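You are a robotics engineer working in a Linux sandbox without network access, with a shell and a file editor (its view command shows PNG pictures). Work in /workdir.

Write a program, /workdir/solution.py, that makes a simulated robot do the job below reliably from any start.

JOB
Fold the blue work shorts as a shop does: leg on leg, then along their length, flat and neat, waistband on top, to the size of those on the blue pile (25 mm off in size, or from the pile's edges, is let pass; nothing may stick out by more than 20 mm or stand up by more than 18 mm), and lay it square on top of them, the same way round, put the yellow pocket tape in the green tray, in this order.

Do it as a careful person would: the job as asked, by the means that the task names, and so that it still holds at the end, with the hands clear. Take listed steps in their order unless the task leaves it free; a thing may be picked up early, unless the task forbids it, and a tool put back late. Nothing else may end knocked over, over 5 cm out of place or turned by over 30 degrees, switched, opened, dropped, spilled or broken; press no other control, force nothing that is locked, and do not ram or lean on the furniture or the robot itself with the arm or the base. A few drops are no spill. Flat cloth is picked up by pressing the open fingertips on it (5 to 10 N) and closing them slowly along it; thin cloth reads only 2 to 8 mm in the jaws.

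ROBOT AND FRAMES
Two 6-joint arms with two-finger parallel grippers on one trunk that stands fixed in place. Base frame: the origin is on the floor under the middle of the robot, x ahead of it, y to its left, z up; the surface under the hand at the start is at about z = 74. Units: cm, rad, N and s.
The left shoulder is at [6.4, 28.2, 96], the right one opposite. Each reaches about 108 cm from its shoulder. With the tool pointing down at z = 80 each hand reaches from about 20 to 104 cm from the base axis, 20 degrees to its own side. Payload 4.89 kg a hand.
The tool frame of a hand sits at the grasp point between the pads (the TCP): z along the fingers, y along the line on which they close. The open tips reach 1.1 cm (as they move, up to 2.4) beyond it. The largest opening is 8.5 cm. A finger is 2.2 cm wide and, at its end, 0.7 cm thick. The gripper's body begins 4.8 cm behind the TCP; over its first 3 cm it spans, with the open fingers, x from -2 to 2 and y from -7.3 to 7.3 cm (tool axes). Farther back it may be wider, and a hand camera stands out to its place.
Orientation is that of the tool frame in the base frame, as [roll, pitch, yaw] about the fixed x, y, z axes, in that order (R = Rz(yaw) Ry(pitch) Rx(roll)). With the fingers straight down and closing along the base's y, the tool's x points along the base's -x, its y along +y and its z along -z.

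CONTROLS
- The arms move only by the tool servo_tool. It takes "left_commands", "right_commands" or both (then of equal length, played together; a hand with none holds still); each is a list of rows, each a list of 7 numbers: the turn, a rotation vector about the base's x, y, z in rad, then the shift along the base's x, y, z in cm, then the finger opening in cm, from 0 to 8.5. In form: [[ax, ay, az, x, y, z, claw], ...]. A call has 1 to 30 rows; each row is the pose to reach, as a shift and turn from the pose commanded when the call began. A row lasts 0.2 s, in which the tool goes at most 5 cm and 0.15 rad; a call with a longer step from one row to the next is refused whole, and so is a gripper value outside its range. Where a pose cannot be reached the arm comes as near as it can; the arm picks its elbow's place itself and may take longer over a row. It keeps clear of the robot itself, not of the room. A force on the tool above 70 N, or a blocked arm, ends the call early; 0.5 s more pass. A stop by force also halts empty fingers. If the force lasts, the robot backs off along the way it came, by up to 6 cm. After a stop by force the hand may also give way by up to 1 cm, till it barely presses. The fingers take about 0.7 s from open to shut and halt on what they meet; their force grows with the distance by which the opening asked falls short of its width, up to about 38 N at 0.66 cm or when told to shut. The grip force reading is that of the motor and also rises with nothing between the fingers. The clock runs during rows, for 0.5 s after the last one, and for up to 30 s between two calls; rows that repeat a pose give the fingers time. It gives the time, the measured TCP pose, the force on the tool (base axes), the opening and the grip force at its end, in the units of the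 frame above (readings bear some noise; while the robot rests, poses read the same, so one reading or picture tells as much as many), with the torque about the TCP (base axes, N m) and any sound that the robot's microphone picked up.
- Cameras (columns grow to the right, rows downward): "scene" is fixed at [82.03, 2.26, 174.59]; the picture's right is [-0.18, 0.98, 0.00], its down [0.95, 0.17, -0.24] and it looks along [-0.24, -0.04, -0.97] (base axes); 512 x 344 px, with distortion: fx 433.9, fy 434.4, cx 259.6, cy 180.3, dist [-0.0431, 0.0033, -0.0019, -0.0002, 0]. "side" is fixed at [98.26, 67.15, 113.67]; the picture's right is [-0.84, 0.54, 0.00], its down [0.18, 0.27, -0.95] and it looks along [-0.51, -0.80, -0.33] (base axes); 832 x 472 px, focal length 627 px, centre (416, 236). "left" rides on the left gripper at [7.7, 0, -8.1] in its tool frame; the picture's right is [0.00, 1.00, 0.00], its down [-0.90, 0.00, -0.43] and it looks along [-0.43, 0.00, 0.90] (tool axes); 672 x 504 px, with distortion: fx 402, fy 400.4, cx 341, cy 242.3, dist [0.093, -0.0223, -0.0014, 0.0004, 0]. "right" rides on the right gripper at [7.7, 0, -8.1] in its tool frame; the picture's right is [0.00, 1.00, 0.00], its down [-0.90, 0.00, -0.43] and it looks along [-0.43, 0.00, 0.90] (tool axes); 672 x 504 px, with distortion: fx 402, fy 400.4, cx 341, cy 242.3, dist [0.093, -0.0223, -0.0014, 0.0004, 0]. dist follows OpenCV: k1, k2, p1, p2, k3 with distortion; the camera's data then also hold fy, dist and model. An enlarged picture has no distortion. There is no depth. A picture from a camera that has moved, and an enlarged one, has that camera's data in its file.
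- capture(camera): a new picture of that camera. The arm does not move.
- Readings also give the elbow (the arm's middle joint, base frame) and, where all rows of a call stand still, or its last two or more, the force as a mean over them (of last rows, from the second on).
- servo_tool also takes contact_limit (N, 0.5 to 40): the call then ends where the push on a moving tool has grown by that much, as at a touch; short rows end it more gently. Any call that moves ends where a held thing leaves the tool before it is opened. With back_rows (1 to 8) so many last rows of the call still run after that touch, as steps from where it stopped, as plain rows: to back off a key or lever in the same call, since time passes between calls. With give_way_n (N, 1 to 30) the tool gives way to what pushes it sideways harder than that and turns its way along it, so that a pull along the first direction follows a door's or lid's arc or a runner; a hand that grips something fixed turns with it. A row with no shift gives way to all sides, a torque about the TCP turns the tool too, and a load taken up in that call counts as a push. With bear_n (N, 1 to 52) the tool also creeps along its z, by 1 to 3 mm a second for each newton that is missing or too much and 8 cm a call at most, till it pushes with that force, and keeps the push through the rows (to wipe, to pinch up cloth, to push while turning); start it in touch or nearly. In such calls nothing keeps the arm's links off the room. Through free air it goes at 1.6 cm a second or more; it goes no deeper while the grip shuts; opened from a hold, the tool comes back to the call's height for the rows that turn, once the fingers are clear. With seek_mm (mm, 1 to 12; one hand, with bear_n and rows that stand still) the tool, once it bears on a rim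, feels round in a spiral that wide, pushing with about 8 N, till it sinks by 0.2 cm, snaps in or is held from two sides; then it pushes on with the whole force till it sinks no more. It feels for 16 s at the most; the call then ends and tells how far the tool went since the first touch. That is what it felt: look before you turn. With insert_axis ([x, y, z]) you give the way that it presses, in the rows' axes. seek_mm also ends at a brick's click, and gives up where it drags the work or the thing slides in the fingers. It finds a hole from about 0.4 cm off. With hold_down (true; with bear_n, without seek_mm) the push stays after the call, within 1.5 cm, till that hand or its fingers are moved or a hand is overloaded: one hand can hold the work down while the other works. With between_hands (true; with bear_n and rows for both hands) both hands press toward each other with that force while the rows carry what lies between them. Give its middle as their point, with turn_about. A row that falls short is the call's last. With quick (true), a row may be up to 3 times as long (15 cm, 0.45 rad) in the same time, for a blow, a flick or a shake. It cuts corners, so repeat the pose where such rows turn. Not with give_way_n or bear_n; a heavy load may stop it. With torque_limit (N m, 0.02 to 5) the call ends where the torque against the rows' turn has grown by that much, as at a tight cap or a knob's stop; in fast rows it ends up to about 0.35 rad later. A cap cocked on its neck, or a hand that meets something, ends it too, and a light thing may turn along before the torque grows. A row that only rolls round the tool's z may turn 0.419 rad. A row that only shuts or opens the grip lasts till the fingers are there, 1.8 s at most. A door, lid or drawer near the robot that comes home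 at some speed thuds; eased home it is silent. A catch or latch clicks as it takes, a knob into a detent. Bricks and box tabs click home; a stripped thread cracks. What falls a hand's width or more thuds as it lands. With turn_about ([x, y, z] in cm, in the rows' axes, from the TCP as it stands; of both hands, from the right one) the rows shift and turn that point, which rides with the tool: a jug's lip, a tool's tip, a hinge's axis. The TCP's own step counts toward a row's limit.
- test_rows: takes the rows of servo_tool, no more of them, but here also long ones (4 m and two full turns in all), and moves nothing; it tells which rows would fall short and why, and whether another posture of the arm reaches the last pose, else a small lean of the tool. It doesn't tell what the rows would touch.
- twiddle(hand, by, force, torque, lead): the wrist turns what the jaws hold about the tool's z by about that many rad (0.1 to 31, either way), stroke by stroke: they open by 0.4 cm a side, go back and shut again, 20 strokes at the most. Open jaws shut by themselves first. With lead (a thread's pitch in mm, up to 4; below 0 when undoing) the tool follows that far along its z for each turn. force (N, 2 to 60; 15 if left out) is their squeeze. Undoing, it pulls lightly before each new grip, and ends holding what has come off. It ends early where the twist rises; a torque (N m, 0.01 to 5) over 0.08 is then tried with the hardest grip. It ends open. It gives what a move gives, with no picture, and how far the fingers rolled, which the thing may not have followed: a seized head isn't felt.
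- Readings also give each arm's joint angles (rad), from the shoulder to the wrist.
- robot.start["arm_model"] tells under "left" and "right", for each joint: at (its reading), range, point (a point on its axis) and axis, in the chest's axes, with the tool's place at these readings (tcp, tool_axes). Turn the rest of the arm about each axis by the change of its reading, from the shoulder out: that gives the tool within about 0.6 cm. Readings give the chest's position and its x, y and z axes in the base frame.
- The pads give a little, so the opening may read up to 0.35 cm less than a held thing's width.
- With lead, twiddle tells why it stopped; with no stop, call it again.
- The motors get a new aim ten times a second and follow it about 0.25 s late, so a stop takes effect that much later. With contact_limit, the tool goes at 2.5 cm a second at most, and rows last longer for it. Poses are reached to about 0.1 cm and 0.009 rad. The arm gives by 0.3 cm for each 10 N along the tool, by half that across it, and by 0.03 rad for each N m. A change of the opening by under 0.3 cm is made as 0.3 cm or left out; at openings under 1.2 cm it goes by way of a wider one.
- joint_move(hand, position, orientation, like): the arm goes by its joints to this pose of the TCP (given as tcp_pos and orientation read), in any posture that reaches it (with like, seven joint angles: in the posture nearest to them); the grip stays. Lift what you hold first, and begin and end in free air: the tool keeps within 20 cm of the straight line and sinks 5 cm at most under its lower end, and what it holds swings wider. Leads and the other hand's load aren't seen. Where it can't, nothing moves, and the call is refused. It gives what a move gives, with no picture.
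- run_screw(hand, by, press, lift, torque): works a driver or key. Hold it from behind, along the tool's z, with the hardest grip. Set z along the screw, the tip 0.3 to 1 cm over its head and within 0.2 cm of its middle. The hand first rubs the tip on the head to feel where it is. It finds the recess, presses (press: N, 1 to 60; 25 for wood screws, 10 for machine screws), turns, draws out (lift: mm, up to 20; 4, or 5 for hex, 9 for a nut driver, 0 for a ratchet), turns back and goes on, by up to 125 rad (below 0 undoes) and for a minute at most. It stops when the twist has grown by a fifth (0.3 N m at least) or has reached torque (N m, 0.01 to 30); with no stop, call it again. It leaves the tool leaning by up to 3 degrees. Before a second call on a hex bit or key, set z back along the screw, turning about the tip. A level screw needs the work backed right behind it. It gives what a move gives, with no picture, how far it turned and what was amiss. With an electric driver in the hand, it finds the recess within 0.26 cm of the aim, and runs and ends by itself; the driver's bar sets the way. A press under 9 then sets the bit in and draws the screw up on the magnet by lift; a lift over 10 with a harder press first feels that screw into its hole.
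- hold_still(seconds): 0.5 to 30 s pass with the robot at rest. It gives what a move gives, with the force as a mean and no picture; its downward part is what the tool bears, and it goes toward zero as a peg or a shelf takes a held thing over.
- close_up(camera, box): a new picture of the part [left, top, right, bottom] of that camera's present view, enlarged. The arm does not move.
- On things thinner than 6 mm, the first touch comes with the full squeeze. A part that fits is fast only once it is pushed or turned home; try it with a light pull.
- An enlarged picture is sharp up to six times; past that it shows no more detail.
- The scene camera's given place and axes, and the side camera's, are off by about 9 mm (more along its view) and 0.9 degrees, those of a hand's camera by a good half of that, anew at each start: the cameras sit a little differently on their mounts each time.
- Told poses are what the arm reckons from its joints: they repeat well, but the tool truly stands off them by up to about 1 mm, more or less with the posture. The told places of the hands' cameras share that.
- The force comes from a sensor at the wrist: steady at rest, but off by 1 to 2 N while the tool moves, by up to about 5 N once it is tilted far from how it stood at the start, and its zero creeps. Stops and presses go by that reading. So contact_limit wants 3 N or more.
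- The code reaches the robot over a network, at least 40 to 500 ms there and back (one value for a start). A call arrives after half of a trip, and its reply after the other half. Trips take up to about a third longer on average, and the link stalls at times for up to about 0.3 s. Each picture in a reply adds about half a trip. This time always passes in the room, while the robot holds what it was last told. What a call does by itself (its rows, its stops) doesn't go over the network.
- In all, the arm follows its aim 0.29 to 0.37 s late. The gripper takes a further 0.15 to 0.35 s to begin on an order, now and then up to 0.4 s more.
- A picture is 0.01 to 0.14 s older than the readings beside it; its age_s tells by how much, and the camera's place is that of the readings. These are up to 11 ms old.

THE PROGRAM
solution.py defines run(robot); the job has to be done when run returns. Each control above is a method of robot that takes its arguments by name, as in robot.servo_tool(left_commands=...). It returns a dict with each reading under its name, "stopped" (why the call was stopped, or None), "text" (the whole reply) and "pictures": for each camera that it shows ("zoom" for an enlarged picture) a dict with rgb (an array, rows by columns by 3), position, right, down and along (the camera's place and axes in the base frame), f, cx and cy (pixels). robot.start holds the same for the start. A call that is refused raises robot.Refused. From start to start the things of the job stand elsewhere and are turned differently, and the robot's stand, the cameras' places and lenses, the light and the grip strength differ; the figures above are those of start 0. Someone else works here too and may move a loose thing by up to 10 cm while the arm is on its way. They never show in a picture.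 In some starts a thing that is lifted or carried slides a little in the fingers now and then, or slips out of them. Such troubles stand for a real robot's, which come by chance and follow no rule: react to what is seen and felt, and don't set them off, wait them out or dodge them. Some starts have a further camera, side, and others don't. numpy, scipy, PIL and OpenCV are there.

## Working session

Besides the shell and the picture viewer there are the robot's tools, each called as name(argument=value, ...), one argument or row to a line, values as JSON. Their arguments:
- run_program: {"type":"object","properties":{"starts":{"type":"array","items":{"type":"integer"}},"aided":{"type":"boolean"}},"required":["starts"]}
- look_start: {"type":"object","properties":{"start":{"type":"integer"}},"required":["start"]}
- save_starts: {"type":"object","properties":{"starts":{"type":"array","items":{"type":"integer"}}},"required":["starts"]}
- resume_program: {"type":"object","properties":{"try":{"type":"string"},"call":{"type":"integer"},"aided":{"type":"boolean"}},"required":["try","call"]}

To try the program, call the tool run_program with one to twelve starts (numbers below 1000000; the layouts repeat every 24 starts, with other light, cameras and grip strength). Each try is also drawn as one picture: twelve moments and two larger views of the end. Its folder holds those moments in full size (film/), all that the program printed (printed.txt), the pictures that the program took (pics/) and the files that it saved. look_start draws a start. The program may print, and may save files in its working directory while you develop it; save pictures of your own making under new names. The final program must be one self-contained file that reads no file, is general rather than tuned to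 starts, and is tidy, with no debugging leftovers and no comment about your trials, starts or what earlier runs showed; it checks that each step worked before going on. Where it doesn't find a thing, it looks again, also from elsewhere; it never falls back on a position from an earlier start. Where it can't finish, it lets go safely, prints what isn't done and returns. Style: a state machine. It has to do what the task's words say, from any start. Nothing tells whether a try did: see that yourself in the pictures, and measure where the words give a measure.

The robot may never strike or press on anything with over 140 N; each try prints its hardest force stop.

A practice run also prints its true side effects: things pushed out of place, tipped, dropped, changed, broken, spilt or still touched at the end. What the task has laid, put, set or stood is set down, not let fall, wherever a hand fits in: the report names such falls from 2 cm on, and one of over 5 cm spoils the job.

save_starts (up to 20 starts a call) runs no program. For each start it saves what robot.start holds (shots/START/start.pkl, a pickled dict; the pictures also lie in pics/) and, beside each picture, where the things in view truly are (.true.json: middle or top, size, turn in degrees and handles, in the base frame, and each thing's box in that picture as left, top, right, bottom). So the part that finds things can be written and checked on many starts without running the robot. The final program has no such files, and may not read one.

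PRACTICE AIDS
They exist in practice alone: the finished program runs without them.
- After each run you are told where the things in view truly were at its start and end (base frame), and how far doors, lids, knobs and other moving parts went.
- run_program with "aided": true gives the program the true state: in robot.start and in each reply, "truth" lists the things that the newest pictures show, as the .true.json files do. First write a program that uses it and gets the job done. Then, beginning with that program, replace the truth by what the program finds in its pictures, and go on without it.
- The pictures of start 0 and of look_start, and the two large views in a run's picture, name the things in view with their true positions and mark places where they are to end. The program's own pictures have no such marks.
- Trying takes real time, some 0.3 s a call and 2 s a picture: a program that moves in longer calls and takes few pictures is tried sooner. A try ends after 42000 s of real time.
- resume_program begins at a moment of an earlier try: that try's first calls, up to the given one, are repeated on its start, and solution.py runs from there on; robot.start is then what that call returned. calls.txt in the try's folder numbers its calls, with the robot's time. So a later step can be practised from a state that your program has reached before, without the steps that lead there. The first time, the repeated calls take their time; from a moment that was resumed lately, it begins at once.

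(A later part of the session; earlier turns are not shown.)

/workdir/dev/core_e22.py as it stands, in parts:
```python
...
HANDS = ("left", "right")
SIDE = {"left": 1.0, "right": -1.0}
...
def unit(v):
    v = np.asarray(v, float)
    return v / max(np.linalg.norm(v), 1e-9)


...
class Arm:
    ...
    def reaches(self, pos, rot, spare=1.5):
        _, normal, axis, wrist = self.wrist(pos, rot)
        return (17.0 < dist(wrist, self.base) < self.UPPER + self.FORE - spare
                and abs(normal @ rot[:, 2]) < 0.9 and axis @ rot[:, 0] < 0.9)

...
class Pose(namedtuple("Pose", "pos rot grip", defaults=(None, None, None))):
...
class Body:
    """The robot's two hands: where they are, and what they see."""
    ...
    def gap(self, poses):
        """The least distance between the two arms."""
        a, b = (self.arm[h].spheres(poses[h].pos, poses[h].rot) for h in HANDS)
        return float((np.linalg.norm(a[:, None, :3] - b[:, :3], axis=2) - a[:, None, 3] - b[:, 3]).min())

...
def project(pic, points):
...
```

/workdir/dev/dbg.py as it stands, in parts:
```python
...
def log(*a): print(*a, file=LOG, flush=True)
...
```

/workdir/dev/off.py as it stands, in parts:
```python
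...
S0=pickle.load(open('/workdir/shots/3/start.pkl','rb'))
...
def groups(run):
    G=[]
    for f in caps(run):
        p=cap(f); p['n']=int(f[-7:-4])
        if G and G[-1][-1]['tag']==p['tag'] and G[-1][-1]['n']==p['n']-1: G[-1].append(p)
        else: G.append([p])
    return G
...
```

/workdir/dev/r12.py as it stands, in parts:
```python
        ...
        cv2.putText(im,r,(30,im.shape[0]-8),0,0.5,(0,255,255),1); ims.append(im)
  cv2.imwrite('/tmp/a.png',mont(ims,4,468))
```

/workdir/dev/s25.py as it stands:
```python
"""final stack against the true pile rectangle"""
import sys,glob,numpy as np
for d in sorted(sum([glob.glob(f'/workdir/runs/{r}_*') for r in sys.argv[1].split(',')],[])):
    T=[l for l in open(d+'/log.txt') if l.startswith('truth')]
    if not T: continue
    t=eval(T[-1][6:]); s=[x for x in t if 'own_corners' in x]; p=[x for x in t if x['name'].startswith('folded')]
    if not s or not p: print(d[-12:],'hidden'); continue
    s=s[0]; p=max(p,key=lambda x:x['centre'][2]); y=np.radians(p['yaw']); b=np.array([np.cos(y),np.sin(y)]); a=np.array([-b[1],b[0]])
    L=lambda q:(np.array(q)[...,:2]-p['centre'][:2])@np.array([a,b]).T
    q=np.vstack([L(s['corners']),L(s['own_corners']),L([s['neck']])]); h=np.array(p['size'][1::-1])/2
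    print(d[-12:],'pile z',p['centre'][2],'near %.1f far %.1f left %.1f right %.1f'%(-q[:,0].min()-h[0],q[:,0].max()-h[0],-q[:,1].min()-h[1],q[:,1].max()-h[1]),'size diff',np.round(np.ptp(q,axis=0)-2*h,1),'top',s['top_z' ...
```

View /workdir/runs/026_start306/film.png

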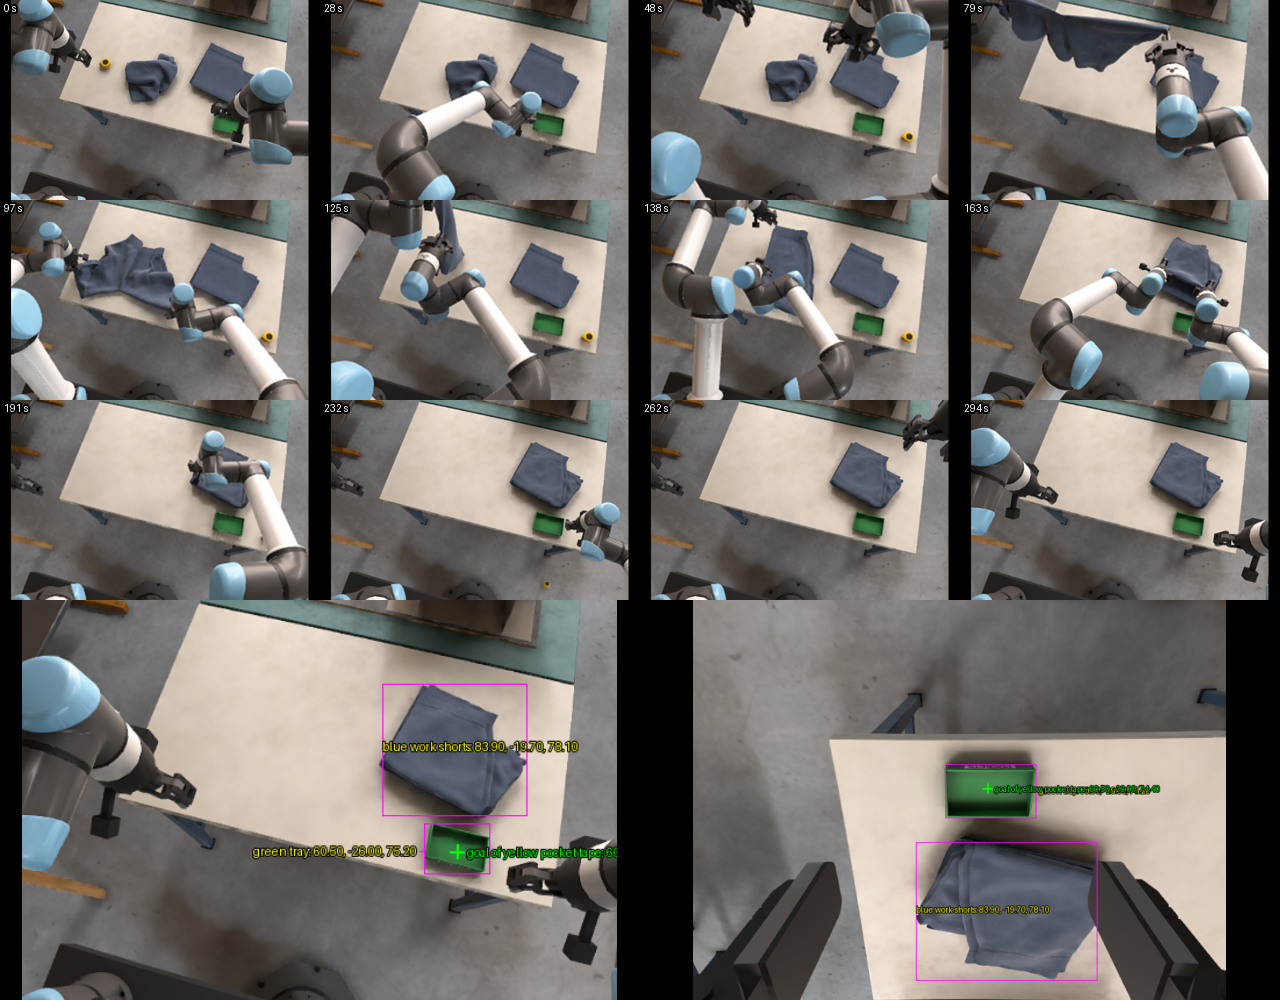

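```bash
cd /workdir/runs; python3 - <<'E'
import glob,re
n=0;lost=0
for d in sorted(glob.glob('01[4-9]*')+glob.glob('02*')):
    try: L=[l.rstrip() for l in open(d+'/log.txt') if not l.startswith('       own')]
    except: continue
    tag=''
    out=[]
    for i,l in enumerate(L):
        if l.startswith('=='): tag=l[3:]
        if tag in('PARK_TAPE','STOW_TAPE') and re.search(r'#\d+ rows 1 ',l):
            o=float(l.split(' o')[-1]); nxt=[x for x in L[i+1:i+4] if x.startswith('  #')][:1]
            o2=float(nxt[0].split(' o')[-1]) if nxt and ' o' in nxt[0] and 'capture' not in nxt[0] else -1
            bad=o2<4.3; n+=1; lost+=bad
            out.append('%s%.2f>%.2f%s'%(tag[0],o,o2,'!' if bad else ''))
            if bad: print('   ',d,l[:110],'\n       ',nxt[0][:200] if nxt else '', [x for x in L[i+1:i+4] if 'heard' in x])
    print(d,' '.join(out))
print(n,lost)
E
```

```text
014_start24 P4.89>4.89
014_start28 P5.84>5.84
014_start30 P5.20>5.20
014_start31 P5.85>5.85
014_start49 P5.12>5.12
014_start71 P4.80>4.80
015_start48 P4.87>4.87 P4.84>4.84
015_start50 P5.01>5.01 P4.97>4.91
015_start55 P5.85>5.80
015_start59 P4.72>4.72
    015_start61   #17 rows 1 wall 79 t 22.7  R [53.9 13.6 76.5] F[0.2 1.1 0. ] o3.80 
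          #18 capture scene trouble []
015_start61 P3.80>-1.00! P4.76>4.76
    015_start73   #25 rows 1 wall 134 t 36.4  R [ 58.  -26.2  76.4] F[-0.5 -0.7  0.4] o3.80 
          #26 capture scene trouble []
015_start73 P5.08>5.08 P3.80>-1.00! P5.16>5.16
016_start27 P5.08>5.08 P5.33>5.33
016_start33 P5.00>4.97 P4.72>4.72
    016_start40   #20 rows 1 wall 98 t 20.9  L [67.4 37.8 76.5] F[-0.5  0.1  0.3] o3.81 
          #21 capture scene trouble []
016_start40 P3.81>-1.00! P4.77>4.77 P4.77>4.77 S4.77>4.77
016_start45 P4.76>4.73
016_start72 P4.88>4.88 P5.77>5.77
016_start79 P5.85>5.85
017_start101 P4.80>4.80 P4.76>4.76
017_start104 
017_start107 P4.73>4.73 S4.73>4.73
017_start109 P4.81>4.81 S4.81>4.81
017_start96 P4.88>4.88 P5.76>5.76 S4.84>4.84
017_start99 P5.13>5.13 P5.02>5.02 S4.98>4.98
018_start102 P5.20>5.20
018_start103 P5.85>5.85
018_start110 P5.80>5.80 P5.75>5.75 S5.80>5.80
018_start125 P4.81>4.81 P4.81>4.81 S4.81>4.81
018_start128 P4.81>4.81
018_start98 P5.00>5.00 P4.96>4.96 S4.96>4.96
019_start102 
020_start122 P4.95>4.95 P4.95>4.95
    020_start123   #100 rows 1 wall 4593 t 238.6  R [ 53.9 -54.5  76.6] F[-0.1  0.2  0.1] o3.84 
          #101 capture scene trouble []
020_start123 P5.12>5.12 P5.92>5.92 S3.84>-1.00! S5.08>5.08
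    020_start126   #17 rows 1 wall 99 t 24.8  R [48.3 32.3 76.5] F[0.5 0.1 0.4] o3.76 
          #18 capture scene trouble []
020_start126 P3.76>-1.00! P5.16>5.16 S5.12>5.12
020_start127 P5.84>5.84 S4.75>4.75
020_start134 P5.80>5.80 P5.72>5.72
020_start152 P4.79>4.79 S4.88>4.88
021_start121 P5.13>5.13 P5.04>5.04 S4.99>4.99
    021_start124   #17 rows 1 wall 81 t 25.8  L [68.1 47.6 76.5] F[ 0.1 -0.3  0.5] o3.80 
          #18 capture scene trouble []
021_start124 P3.80>-1.00! P5.83>5.83 P4.75>4.75 S5.80>5.80
021_start129 P5.00>4.96 P4.72>4.72 S4.96>4.96
021_start140 P5.93>5.93 P5.87>5.87 S5.87>5.87
021_start146 P4.97>4.97 P4.97>4.97
021_start158 P5.78>5.78 P5.78>5.78 S5.81>5.81
    022_start170   #17 rows 1 wall 81 t 24.5  L [86.3 52.3 76.5] F[ 0.  -0.4  1.1] o3.84 
          #18 capture scene trouble []
    022_start170   #24 rows 1 wall 106 t 33.1  L [76.9 49.2 76.5] F[ 0.  -0.2  1.5] o4.96 
          #25 rows 18 wall 111 t 35.5 stopped in row 8 (left hand): the held thing left the tool; the commanded pose is now the measured one L [68.6 27.  77.9] F[-0.2 -0.4 -0.2] o3.77 []
    022_start170   #141 rows 1 wall 3189 t 261.5  R [ 68.7 -45.   76.6] F[-0.6  0.2  0.7] o4.93 
          #142 rows 9 wall 3196 t 263.2 stopped in row 6 (right hand): the held thing left the tool; the commanded pose is now the measured one R [ 69.5 -37.3  80.7] F[ 0.4 -0.3 -0.2] o3.81 []
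022_start170 P3.84>-1.00! P4.96>3.77! P4.93>4.93 P4.93>4.93 S4.93>3.81! S5.00>5.00
022_start178 P4.96>4.96
    022_start180   #17 rows 1 wall 99 t 30.9  L [63.4 36.1 76.5] F[0.1 0.2 0.9] o3.80 
          #18 capture scene trouble []
022_start180 P3.80>-1.00! P4.71>4.81 P4.81>4.81 S4.81>4.81
    022_start182   #27 rows 1 wall 158 t 52.8  R [ 62.9 -11.5  76.5] F[ 0.6 -0.2  0.7] o4.72 
          #28 rows 11 wall 164 t 54.7 stopped in row 5 (right hand): the held thing left the tool; the commanded pose is now the measured one R [ 63.5 -20.8  80.9] F[ 0.2  0.2 -0.2] o3.81 []
022_start182 P5.81>4.76 P4.72>3.81! P4.72>4.72
022_start183 P5.83>5.83 S5.80>5.80
    022_start190   #17 rows 1 wall 77 t 24.5  L [61.1 31.8 76.5] F[ 0.  -0.1  0.6] o3.84 
          #18 capture scene trouble []
022_start190 P3.84>-1.00! P5.36>5.36 P4.76>4.76 S5.16>5.16
023_start240 
023_start241 
023_start242 
023_start243 
023_start244 
023_start245 
023_start246 
023_start247 
023_start248 
023_start249 
023_start250 
023_start251 
025_start289 P5.13>5.13 P5.05>5.05 S5.05>5.05
025_start290 P4.97>4.97 P4.97>4.97 S4.97>4.97
025_start291 P5.00>5.00 P5.87>5.87 S4.93>4.93
    025_start292   #17 rows 1 wall 94 t 29.5  L [68.2 47.7 76.5] F[-0.1  1.2  0.3] o3.82 
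          #18 capture scene trouble []
025_start292 P3.82>-1.00! P5.85>5.85 P4.76>4.76 S5.81>5.81
025_start293 P4.79>4.73 P4.73>4.73 S4.73>4.73
    025_start294   #17 rows 1 wall 89 t 26.6  R [48.3 32.3 76.5] F[-0.1  0.   0.1] o3.81 
          #18 capture scene trouble []
025_start294 P3.81>-1.00! P5.21>5.21 S5.21>5.21
025_start296 P4.81>4.81 S4.72>4.72
025_start298 P4.96>4.96 S4.96>4.96
025_start300 P4.71>4.71 P4.80>4.80 S4.71>4.71
    025_start301   #17 rows 1 wall 91 t 26.9  R [54.1 13.7 76.5] F[0.  0.1 0.1] o3.84 
          #18 capture scene trouble []
025_start301 P3.84>-1.00! P4.80>4.80 S4.80>4.80
025_start303 P5.84>5.80 S5.75>5.75
025_start304 P4.76>4.76 P4.76>4.76 S4.76>4.76
026_start305 P5.92>5.92 P4.80>4.80
    026_start306   #110 rows 1 wall 4694 t 229.9  R [ 58.8 -45.4  76.5] F[ 0.3 -0.5  0.6] o5.76 
          #111 rows 9 wall 4699 t 231.5 stopped in row 6 (right hand): the held thing left the tool; the commanded pose is now the measured one R [ 59.5 -36.5  80.7] F[ 0.3 -0.6  0.8] o3.84 ['     ! heard: thud']
026_start306 P5.71>5.71 P5.85>5.76 S5.76>3.84!
026_start308 P5.89>5.89 P4.99>4.99 S5.92>5.92
026_start309 P4.76>4.76 S4.73>4.73
    026_start310   #17 rows 1 wall 98 t 27.1  L [61.  31.5 76.5] F[ 0.6 -0.6  0.4] o3.75 
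          #18 capture scene trouble []
026_start310 P3.75>-1.00! P5.21>5.21 P4.77>4.71 S5.05>4.99
    026_start311   #17 rows 1 wall 103 t 28.7  L [77.2 24.2 76.5] F[ 0.  -0.2  0.7] o4.97 
          #18 rows 16 wall 111 t 30.6 stopped in row 5 (left hand): the held thing left the tool; the commanded pose is now the measured one L [67.1 15.2 77.8] F[ 0.2  0.6 -0.2] o3.81 []
    026_start311   #33 rows 1 wall 208 t 59.6  R [ 62.8 -26.1  76.6] F[0.2 0.9 0.7] o5.00 
          #34 rows 11 wall 215 t 61.7 stopped in row 6 (right hand): the held thing left the tool; the commanded pose is now the measured one R [ 63.1 -38.2  80.8] F[-0.5  0.3  0.2] o3.85 []
    026_start311   #41 rows 1 wall 252 t 72.8  R [ 61.4 -31.   76.5] F[-0.7  0.8  0.2] o3.74 
          #42 capture scene trouble []
026_start311 P4.97>3.81! P5.00>5.00 P5.00>3.85! P3.74>-1.00! P5.77>5.77 S4.97>4.97
026_start312 P4.89>4.89 P5.75>5.75 S4.84>4.84
    026_start314   #110 rows 1 wall 4801 t 245.4  R [ 68.4 -44.5  76.5] F[ 0.2 -0.5  0.5] o5.00 
          #111 rows 9 wall 4805 t 247.1 stopped in row 5 (right hand): the held thing left the tool; the commanded pose is now the measured one R [ 68.8 -40.6  80.7] F[ 0.  -0.2 -0.4] o3.82 []
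026_start314 P4.97>4.97 P5.00>5.00 S5.00>3.82! S5.08>5.08
026_start318 P5.15>5.15 S5.15>5.15
    026_start321   #25 rows 1 wall 154 t 40.2  R [ 63.9 -21.6  76.5] F[-0.2 -0.5  0.5] o4.86 
          #26 rows 11 wall 161 t 41.8 stopped in row 6 (right hand): the held thing left the tool; the commanded pose is now the measured one R [ 63.4 -33.5  80.9] F[ 0.1  0.4 -0.5] o3.81 []
026_start321 P4.99>4.86 P4.86>3.81! P4.77>4.77 S4.99>4.99
    026_start323   #18 rows 1 wall 107 t 27.6  R [53.  22.9 76.5] F[ 0.2 -0.3  0.6] o3.79 
          #19 capture scene trouble []
026_start323 P3.79>-1.00! P4.73>4.73 S4.73>4.73
026_start328 P4.75>4.75 P4.80>4.80 S4.75>4.75
179 23
```

```bash
cd /workdir/dev; python3 - <<'E'
from r12 import *
ims=[]
for r in ('026_start306','026_start314','026_start311','026_start321'):
    for g in groups(r):
        for p in g:
            if p['tag'] in('STOW_TAPE',) and p['camera']=='right':
                t=[t for t in p['truth'] if 'tape' in t['name']]
                if not t: continue
                px,d=project(p,np.array(t[0]['centre']))
                if d<40 and len(ims)<8:
                    u,v=np.int32(px); 
                    if 70<u<600 and 70<v<430:
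                        im=cv2.resize(p['rgb'][v-70:v+70,u-70:u+70,::-1],None,fx=2.5,fy=2.5,interpolation=cv2.INTER_CUBIC); cv2.putText(im,r[-3:]+' yaw %s'%t[0]['yaw'],(4,16),0,0.6,(0,0,255),1); ims.append(im); print(r,p['n'],t[0])
while len(ims)%4: ims.append(ims[0]*0)
cv2.imwrite('/tmp/a.png',np.vstack([np.hstack(ims[i:i+4]) for i in range(0,len(ims),4)]))
E
```

```text
026_start306 105 {'name': 'yellow pocket tape', 'centre': [58.7, -45.4, 75.4], 'size': [5.0, 4.8, 2.8], 'yaw': 145.0, 'tilt': 0, 'foot_top_z': [74.0, 76.8]}
026_start306 107 {'name': 'yellow pocket tape', 'centre': [58.7, -45.4, 75.4], 'size': [5.0, 4.8, 2.8], 'yaw': 145.0, 'tilt': 0, 'foot_top_z': [74.0, 76.8]}
026_start314 105 {'name': 'yellow pocket tape', 'centre': [68.6, -44.5, 75.4], 'size': [5.0, 4.8, 2.8], 'yaw': -91.0, 'tilt': 0, 'foot_top_z': [74.0, 76.8]}
026_start314 107 {'name': 'yellow pocket tape', 'centre': [68.6, -44.5, 75.4], 'size': [5.0, 4.8, 2.8], 'yaw': -91.0, 'tilt': 0, 'foot_top_z': [74.0, 76.8]}
026_start314 115 {'name': 'yellow pocket tape', 'centre': [69.3, -44.1, 75.4], 'size': [5.0, 4.8, 2.8], 'yaw': -85.0, 'tilt': 0, 'foot_top_z': [74.0, 76.8]}
026_start314 117 {'name': 'yellow pocket tape', 'centre': [69.3, -44.1, 75.4], 'size': [5.0, 4.8, 2.8], 'yaw': -85.0, 'tilt': 0, 'foot_top_z': [74.0, 76.8]}
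026_start311 164 {'name': 'yellow pocket tape', 'centre': [62.6, -59.7, 75.4], 'size': [5.0, 4.8, 2.8], 'yaw': 88.0, 'tilt': 0, 'foot_top_z': [74.0, 76.8]}
026_start311 166 {'name': 'yellow pocket tape', 'centre': [62.6, -59.7, 75.4], 'size': [5.0, 4.8, 2.8], 'yaw': 88.0, 'tilt': 0, 'foot_top_z': [74.0, 76.8]}
```

View /tmp/a.png

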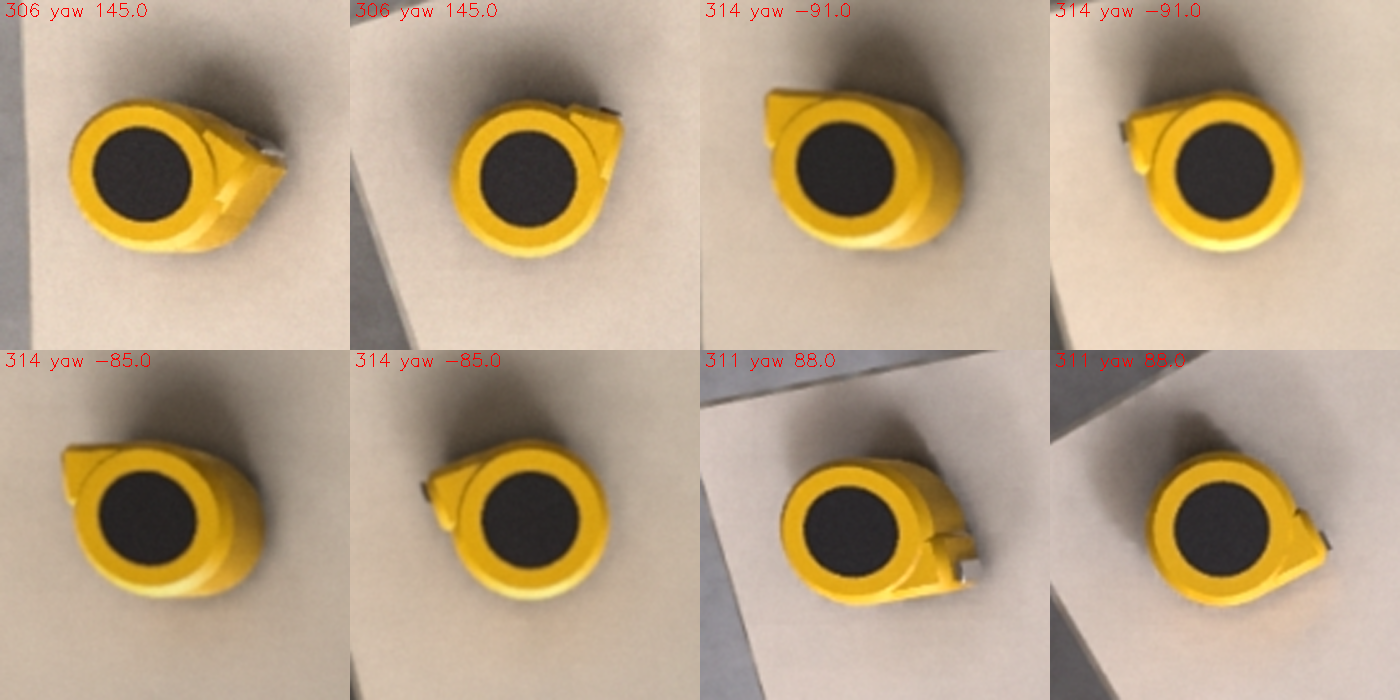

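```bash
cd /workdir/runs; awk '/== LAY_DOUBLED/{f=1} /== CHECK_LEGS/{f=0} f' 026_start305/log.txt | grep -v "^       own" | cut -c1-250; echo; for s in 309 323 328 321; do awk '/== FOLD/{f=1} /== SMOOTH/{f=0} f' 026_start$s/log.txt | grep -v "^       own" | cut -c1-220; echo; done; cd ../dev; python3 fl.py 026 | cut -c1-150; python3 s25.py 026
```

```text
== LAY_DOUBLED
  #61 rows 15 wall 2494 t 139.8  L [ 74.5  19.2 126.9] F[-0.5  1.  -3.1] o0.65 R [ 62.7  18.2 108.1] F[ 0.4 -0.3  1.7] o0.40
  #62 capture side LAY_DOUBLED
  #63 capture scene LAY_DOUBLED
  #64 rows 18 wall 2687 t 145.2  L [ 59.2 -21.8 129.6] F[-3.7  3.  -5.5] o0.65 R [ 43.6 -12.3 116.3] F[ 3.2 -2.5  1.8] o0.40
  #65 capture side LAY_DOUBLED
  #66 capture scene LAY_DOUBLED
  #67 rows 23 wall 2900 t 151.6  L [92.8 33.6 77.2] F[-11.1  -2.5  -0.1] o0.65 R [69.4 30.4 77.4] F[10.8  1.3  3.1] o0.40
  #68 rows 7 wall 2973 t 154.0  L [92.9 36.8 82.5] F[-0.3 -0.5 -0.9] o2.64 R [66.4 31.3 81.8] F[ 0.3 -0.8 -0.4] o2.59
     ! right hand out of reach, approached as far as the arm can: row 7 (row 7: the arm would meet the other arm; short by 0.6 cm and 0.0 rad)
doubled [95. 34.] 5.0 C [1.6, 0.6, 74.8] W [1.0, 17.6, 77.1] [1.4, 16.2, 74.2] H [-42.0, 26.6, 75.0] [-45.2, 29.3, 75.4] top 78.3 box [[-42.2, 3.2], [-45.2, 29.3], [1.0, 17.6], [1.5, -0.4]] twist {'left': 1.7763568394002505e-15, 'right': 3.5527136788

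== FOLD
  #66 rows 10 wall 2860 t 138.9  L [63.9 25.4 76.7] F[ 0.4 -0.3  0.6] o5.98 R [65.5  2.9 76.7] F[-0.2  0.1  0.6] o5.98
  #67 rows 17 wall 3036 t 143.1  L [64.1 25.4 76.9] F[ 2.2 -1.3  6.3] o0.82 R [65.7  3.  76.9] F[2.2 0.3 6.8] o0.71
  #68 rows 2 wall 3079 t 144.2  L [63.7 25.3 80.3] F[ 0.3 -0.7 -0.1] o0.68 R [65.3  2.9 80.3] F[ 0.3  0.6 -0.9] o0.68
  #69 capture scene FOLD
skew 1.2489526481551283
== FLING
  #70 rows 30 wall 3293 t 151.4  L [ 72.1 -21.5 109.2] F[ 0.  -1.6 -0.7] o0.68 R [ 73.3 -44.  109.3] F[-1.9  1.6 -1.9] o0.68
  #71 rows 2 wall 3328 t 152.6  L [ 72.2 -21.5 109.3] F[ 0.2 -1.9 -0.7] o0.68 R [ 73.2 -44.  109.3] F[-1.7  1.3 -1.9] o0.68
  #72 rows 6 wall 3403 t 154.7  L [ 73.1 -21.6  88.3] F[-0.2 -1.1  0. ] o0.68 R [ 74.2 -43.9  88.3] F[-2.   0.8 -0.8] o0.68
  #73 rows 4 wall 3487 t 156.4  L [ 63.6 -21.6  82.5] F[ 1.2 -1.   0.7] o0.68 R [ 63.5 -44.1  82.5] F[-1.   1.3 -1.1] o0.68
  #74 capture scene FLING
on pile C [21.9, 2.0, 77.3] W [30.1, 18.3, 74.6] [22.1, 17.4, 77.6] H [23.2, 26.0, 77.3] [21.1, 27.1, 77.3] top 82.6 box [[8.2, 0.4], [9.2, 29.3], [24.8, 26.5], [26.7, 0.2]]
== STACK
  #75 rows 4 wall 3571 t 158.3  L [ 56.5 -21.7  80.1] F[ 1.7 -1.4  1.5] o0.68 R [ 55.7 -44.1  80.1] F[-1.3  0.8 -0.3] o0.68
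  #76 rows 7 wall 3651 t 160.4  L [ 53.1 -21.5  84.8] F[ 1.3 -2.4  0.7] o2.55 R [ 52.4 -44.1  84.9] F[-2.   0.8 -1.5] o2.58
on pile C [22.1, 2.0, 77.3] W [26.2, 19.8, 78.5] [19.2, 17.6, 77.6] H [16.4, 26.8, 78.7] [16.6, 27.3, 77.8] top 82.6 box [[1.2, 0.1], [-1.0, 27.4], [18.3, 27.5], [24.1, 0.8]]
  #77 capture scene STACK
  #78 capture side STACK

== FOLD
  #73 rows 11 wall 2831 t 150.9  L [63.6 18.6 76.7] F[0.2 1.  1. ] o5.95 R [66.4 -3.1 76.7] F[ 0.1  0.  -0.2] o6.00
  #74 rows 17 wall 2992 t 155.2  L [63.7 18.6 76.8] F[-0.1 -1.   6.6] o0.72 R [66.7 -3.1 77. ] F[1.4 0.9 7.1] o0.79
  #75 rows 2 wall 3046 t 156.5  L [63.6 18.7 80.4] F[ 0.7 -0.2 -0.6] o0.67 R [66.2 -3.2 80.3] F[ 0.   0.7 -1.4] o0.79
  #76 capture scene FOLD
skew 0.6114964541256285
== FLING
  #77 rows 30 wall 3286 t 164.5  L [ 68.6 -29.2 109. ] F[ 2.2  0.8 -1.9] o0.67 R [ 72.3 -51.3 109.3] F[ 1.   2.2 -2.6] o0.79
  #78 rows 2 wall 3323 t 165.7  L [ 68.6 -29.3 109.1] F[ 1.9  2.1 -1.6] o0.67 R [ 72.2 -51.3 109.2] F[ 0.9  1.1 -2.8] o0.79
  #79 rows 6 wall 3398 t 167.9  L [ 69.4 -29.1  88.1] F[ 1.5  0.8 -1.2] o0.67 R [ 73.1 -51.2  88.3] F[ 0.7  1.1 -1.6] o0.79
  #80 rows 5 wall 3483 t 169.9  L [ 58.4 -30.3  82.5] F[ 3.2  2.2 -1.3] o0.67 R [ 60.5 -52.2  82.5] F[ 2.9  0.5 -2.8] o0.79
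  #81 capture scene FLING
on pile C [33.2, 2.5, 74.1] W [32.7, 18.3, 77.0] [32.7, 19.2, 74.8] H [24.6, 28.8, 76.4] [25.5, 25.7, 74.6] top 82.7 box [[7.6, 0.1], [8.0, 26.5], [25.8, 28.0], [33.3, 1.5]]
== STACK
  #82 rows 4 wall 3568 t 171.8  L [ 51.3 -31.   80.1] F[2.6 3.3 0.6] o0.67 R [ 52.6 -53.   80. ] F[ 3.  -0.1 -2. ] o0.79
  #83 rows 9 wall 3644 t 173.8  L [ 51.  -30.9  80.3] F[ 2.4  3.  -0.7] o2.57 R [ 50.9 -53.1  81.6] F[ 2.  -0.2 -2.6] o2.59
     ! left hand out of reach, approached as far as the arm can: row 6 (row 6: the arm would meet the other arm; short by 2.0 cm and 0.0 rad)
on pile C [28.0, 3.4, 77.2] W [25.5, 19.2, 80.2] [26.8, 20.2, 78.0] H [17.5, 29.7, 79.2] [19.7, 27.2, 77.5] top 81.1 box [[0.8, -0.1], [-0.2, 26.5], [18.2, 30.1], [28.1, 2.5]]
  #84 capture scene STACK
  #85 capture side STACK

== FOLD
  #73 rows 11 wall 2632 t 146.0  L [74.2 17.1 76.8] F[0.2 0.4 0.3] o6.05 R [76.6 -5.2 76.8] F[ 0.4 -0.4  1.2] o6.05
  #74 rows 17 wall 2799 t 150.1  L [74.4 17.  77. ] F[ 1.6 -0.5  7.2] o0.75 R [76.8 -5.2 76.9] F[1.  1.2 7. ] o0.72
  #75 rows 2 wall 2838 t 151.1  L [74.  17.1 80.2] F[ 0.2 -0.8 -1. ] o0.65 R [76.5 -5.2 80.2] F[ 0.3  2.  -1.1] o0.72
  #76 capture scene FOLD
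skew 0.5501772754960021
== FLING
  #77 rows 30 wall 3085 t 158.5  L [ 85.4 -27.9 108. ] F[-0.1 -1.1 -1.9] o0.60 R [ 81.5 -50.7 109.3] F[ 0.   1.5 -0.9] o0.72
  #78 rows 2 wall 3114 t 159.5  L [ 85.5 -27.8 108.1] F[-0.2 -1.3 -1.2] o0.60 R [ 81.5 -50.6 109.3] F[ 0.1  1.9 -1.1] o0.72
  #79 rows 6 wall 3172 t 161.4  L [ 86.3 -28.1  87.4] F[-0.4 -0.6  0.6] o0.60 R [ 82.3 -50.8  88.6] F[0.3 0.7 0.2] o0.72
  #80 rows 6 wall 3248 t 163.4  L [ 83.7 -27.8  81.9] F[-0.7  0.   1.1] o0.60 R [ 77.8 -49.6  82.3] F[0.2 0.8 2. ] o0.68
  #81 capture scene FLING
on pile C [29.7, 1.2, 76.8] W [29.0, 17.5, 79.6] [28.7, 18.0, 77.0] H [19.8, 28.5, 78.4] [18.3, 26.6, 77.7] top 83.1 box [[6.2, 28.5], [20.4, 28.6], [29.9, 0.6], [6.7, 0.3]]
== STACK
  #82 rows 4 wall 3319 t 165.1  L [ 78.  -26.1  80.1] F[-0.7 -0.7  2.4] o0.60 R [ 71.2 -47.6  80.1] F[0.6 1.2 1.9] o0.72
  #83 rows 7 wall 3394 t 167.2  L [ 74.8 -25.1  84.9] F[-0.8  0.6 -0.4] o2.60 R [ 68.  -46.7  84.9] F[0.7 0.9 0.2] o2.60
on pile C [28.0, 2.6, 77.6] W [25.7, 19.1, 80.5] [26.3, 19.5, 77.6] H [18.9, 28.9, 78.4] [18.2, 26.7, 77.7] top 81.2 box [[-0.5, 26.4], [19.5, 29.1], [28.2, 2.5], [-0.1, 0.8]]
  #84 capture scene STACK
  #85 capture side STACK

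== FOLD
  #81 rows 10 wall 2630 t 154.2  L [80.3 19.1 76.8] F[ 1.  -0.8  2.2] o6.05 R [79.8 -2.2 76.8] F[0.8 0.8 1.1] o6.08
  #82 rows 17 wall 2806 t 158.2  L [80.5 19.1 77. ] F[ 0.7 -2.1  7.5] o0.58 R [79.9 -2.1 76.9] F[1.4 1.  6.8] o0.77
  #83 rows 2 wall 2848 t 159.3  L [80.2 19.2 80.2] F[ 0.1 -1.9 -0.7] o0.48 R [79.7 -2.2 80.3] F[ 0.4  1.9 -0.5] o0.70
  #84 capture scene FOLD
skew 1.4429691336311135
== FLING
  #85 rows 30 wall 3080 t 166.3  L [ 89.2 -16.9 108.5] F[-0.1 -2.  -3.4] o0.48 R [ 94.4 -38.2 109.3] F[-0.4  2.5  0.5] o0.70
  #86 rows 6 wall 3140 t 168.2  L [ 90.  -16.7  87.7] F[ 0.1 -2.4 -2.3] o0.48 R [ 95.4 -38.   88.4] F[-1.   2.8  0.8] o0.67
  #87 rows 5 wall 3200 t 169.9  L [ 79.7 -19.   82.3] F[ 1.2 -1.3 -1.2] o0.45 R [ 82.8 -40.3  82.5] F[1.2 1.3 1.2] o0.70
  #88 capture scene FLING
on pile C [31.2, 3.1, 75.7] W [32.1, 18.3, 77.3] [33.6, 16.7, 74.8] H [24.8, 30.4, 75.8] [24.5, 28.4, 75.1] top 82.6 box [[8.7, -0.5], [7.7, 26.1], [24.8, 30.4], [32.3, 1.6]]
== STACK
  #89 rows 4 wall 3274 t 171.6  L [ 72.6 -20.5  80.2] F[-1.1 -1.1  1.9] o0.45 R [ 75.1 -41.8  80. ] F[1.  1.5 2.2] o0.70
  #90 rows 7 wall 3341 t 173.7  L [ 69.3 -20.8  85. ] F[ 0.2  0.2 -1.8] o2.62 R [ 71.8 -42.2  84.9] F[ 0.6 -0.5  0.9] o2.59
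on pile C [24.9, 3.4, 77.9] W [24.9, 19.0, 80.2] [27.5, 17.5, 78.2] H [17.5, 31.7, 78.5] [19.2, 30.0, 78.3] top 81.0 box [[1.2, 0.2], [-0.7, 26.3], [17.4, 31.9], [26.1, 2.1]]
  #91 capture scene STACK
  #92 capture side STACK

026_start306 base [ nan  nan  nan  nan  nan 26.8 26.5 26.5 26.8 26.8 26.8]
    gain [nan nan nan nan nan 4.2 4.5 5.  5.  5.5 6.2] C,W [33.  32.2 32.7]
026_start308 base [28.5 28.5 28.5 28.2 28.2 28.2 28.2 28.2 28.2 28.  28. ]
    gain [4.2 4.2 4.2 4.5 4.5 4.8 4.8 5.  5.5 6.  6.5] C,W [33.1 33.7 32.7]
026_start309 base [27.2 27.2 27.2 27.  27.  27.  26.8 26.8 26.8 26.8 26.8]
    gain [2.2 2.8 3.  3.5 3.8 4.  4.2 4.2 4.2 4.  4. ] C,W [21.9 30.  22.1]
026_start310 base [ nan  nan  nan  nan  nan  nan  nan 25.8 25.8 25.8 25.8]
    gain [nan nan nan nan nan nan nan 5.5 6.  6.5 7. ] C,W [33.2 33.4 33.5]
026_start311 base [28.8 28.8 29.  28.8 28.5 28.8 28.5 28.5 28.5 28.2 28.5]
    gain [nan nan nan nan nan nan nan nan nan nan nan] C,W [33.8 31.8 32.7]
026_start312 base [27.8 27.8 27.5 27.5 27.8 27.5 27.5 27.5 27.2 27.5 27.5]
    gain [4.5 4.5 4.8 4.8 4.5 4.8 4.8 5.  5.2 5.2 5.5] C,W [33.4 32.  33.3]
026_start314 base [28.2 28.2 28.  28.2 28.  28.   nan  nan  nan  nan  nan]
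    gain [nan nan nan nan nan nan nan nan nan nan nan] C,W [32.4 31.  31.3]
026_start318 base [nan nan nan nan nan nan nan nan nan nan nan]
    gain [nan nan nan nan nan nan nan nan nan nan nan] C,W [32.7 32.6 32.4]
026_start321 base [28.2 28.2 28.2 28.2 28.  28.2 28.  28.  28.  28.  27.8]
    gain [4.5 4.5 4.  4.  4.5 4.5 4.8 5.  5.  5.  5.5] C,W [31.2 32.1 33.6]
026_start323 base [26.2 26.2 26.  26.  25.8 25.8 25.8 25.5 25.5 25.5 25.2]
    gain [4.8 4.8 4.8 4.8 5.2 5.  5.  4.8 5.  5.2 5.5] C,W [33.2 32.7 32.7]
026_start328 base [30.  30.  30.  30.  29.8 30.  30.  29.8 29.8 29.8 29.8]
    gain [2.5 3.8 3.5 3.5 3.8 3.5 3.5 4.  3.8 3.8 3.5] C,W [29.7 29.  28.7]
026_start306 pile z 76.4 near 0.4 far 0.1 left 0.0 right 0.6 size diff [0.4 0.6] top 80.3 centre [-1.5 -1.8]
026_start308 pile z 76.4 near 0.3 far -0.8 left 0.5 right -1.0 size diff [-0.5 -0.5] top 80.3 centre [-1.9 -2.6]
026_start309 pile z 76.4 near 0.5 far -0.7 left -0.0 right -3.9 size diff [-0.2 -3.9] top 80.1 centre [-1.4 -1.7]
026_start310 pile z 76.4 near 0.9 far 0.1 left -0.4 right -0.1 size diff [ 1.  -0.5] top 80.1 centre [-1.8 -1.8]
026_start311 pile z 76.4 near 0.4 far -0.0 left -0.3 right -2.1 size diff [ 0.4 -2.4] top 80.4 centre [-2.1 -2.1]
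026_start312 pile z 76.4 near -0.6 far -0.4 left -0.5 right -1.4 size diff [-1. -2.] top 80.5 centre [-1.7 -1.9]
026_start314 pile z 76.4 near 0.9 far -0.9 left -0.2 right -0.0 size diff [ 0.  -0.2] top 80.3 centre [-2.1 -2. ]
026_start318 pile z 76.4 near 0.6 far -0.9 left -0.1 right -1.0 size diff [-0.3 -1.1] top 80.1 centre [-1.8 -1.6]
026_start321 pile z 76.4 near 0.7 far -0.1 left -0.4 right 0.7 size diff [0.7 0.3] top 80.5 centre [-1.8 -2. ]
026_start323 pile z 76.4 near -0.3 far 0.7 left -0.1 right -1.2 size diff [ 0.4 -1.3] top 80.2 centre [-1.2 -1.9]
026_start328 pile z 76.4 near 0.4 far 0.5 left -1.0 right -2.1 size diff [ 0.9 -3.1] top 80.2 centre [-2.3 -2.1]
```

```bash
cd /workdir/dev; python3 judge2.py 026 >/dev/null; cp /tmp/a.png /tmp/b.png; python3 - <<'E'
from r12 import *
G=groups('026_start305'); ps=[p for g in G for p in g if p['tag']=='trouble'][:2]
s=ps[0]['state']; P={h:Pose(np.array(s[h+'_tcp_pos']),Rotation.from_euler('xyz',s[h+'_orientation']).as_matrix()) for h in HANDS}
class R: start=S0
B=Body(R); print('gap',B.gap(P)); print(s)
for h in HANDS:
    for d in ((0,0,1),(0,1,0),(0,-1,0),(1,0,0),(-1,0,0),(0,SIDE[h],1),(-1,SIDE[h],0),(1,SIDE[h],0),(0,7*SIDE[h],4.6)):
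        q=P[h]._replace(pos=P[h].pos+4*unit(d)); print(h,d,round(B.gap({**P,h:q}),1),B.arm[h].reaches(q.pos,q.rot))
cv2.imwrite('/tmp/a.png',np.hstack([cv2.resize(p['rgb'][...,::-1],(int(p['rgb'].shape[1]*472/p['rgb'].shape[0]),472)) for p in ps]))
E
```

```text
gap -0.15541153332187108
{'left_tcp_pos': [92.83, 43.74, 88.07], 'left_orientation': [-2.355, 0.002, -3.051], 'left_wrist_force': [0.2, -1.3, -1.0], 'left_wrist_torque': [0.04, -0.08, 0.02], 'left_opening': 8.52, 'left_finger_force': 0.1, 'left_joint angles': [-0.372, 1.11, 0.0, 0.644, 1.484, 0.82, -0.387], 'left_elbow': [41.68, 55.21, 114.9], 'right_tcp_pos': [66.35, 29.52, 83.37], 'right_orientation': [-3.098, 0.761, 2.92], 'right_wrist_force': [0.2, -0.8, 0.5], 'right_wrist_torque': [0.11, 0.04, 0.01], 'right_opening': 8.52, 'right_finger_force': 0.0, 'right_joint angles': [0.892, 1.253, 0.0, 0.625, 2.229, 2.262, 1.002], 'right_elbow': [30.81, -10.09, 109.32]}
left (0, 0, 1) 0.5 True
left (0, 1, 0) -0.3 True
left (0, -1, 0) 0.1 True
left (1, 0, 0) -5.2 False
left (-1, 0, 0) 3.7 True
left (0, 1.0, 1) 0.1 True
left (-1, 1.0, 0) 2.5 True
left (1, 1.0, 0) -3.6 False
left (0, 7.0, 4.6) -0.0 True
right (0, 0, 1) -2.6 True
right (0, 1, 0) -1.7 False
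right (0, -1, 0) 2.1 True
right (1, 0, 0) 2.0 True
right (-1, 0, 0) -2.3 True
right (0, -1.0, 1) -0.1 True
right (-1, -1.0, 0) -0.1 True
right (1, -1.0, 0) 2.9 True
right (0, -7.0, 4.6) 0.6 True
```

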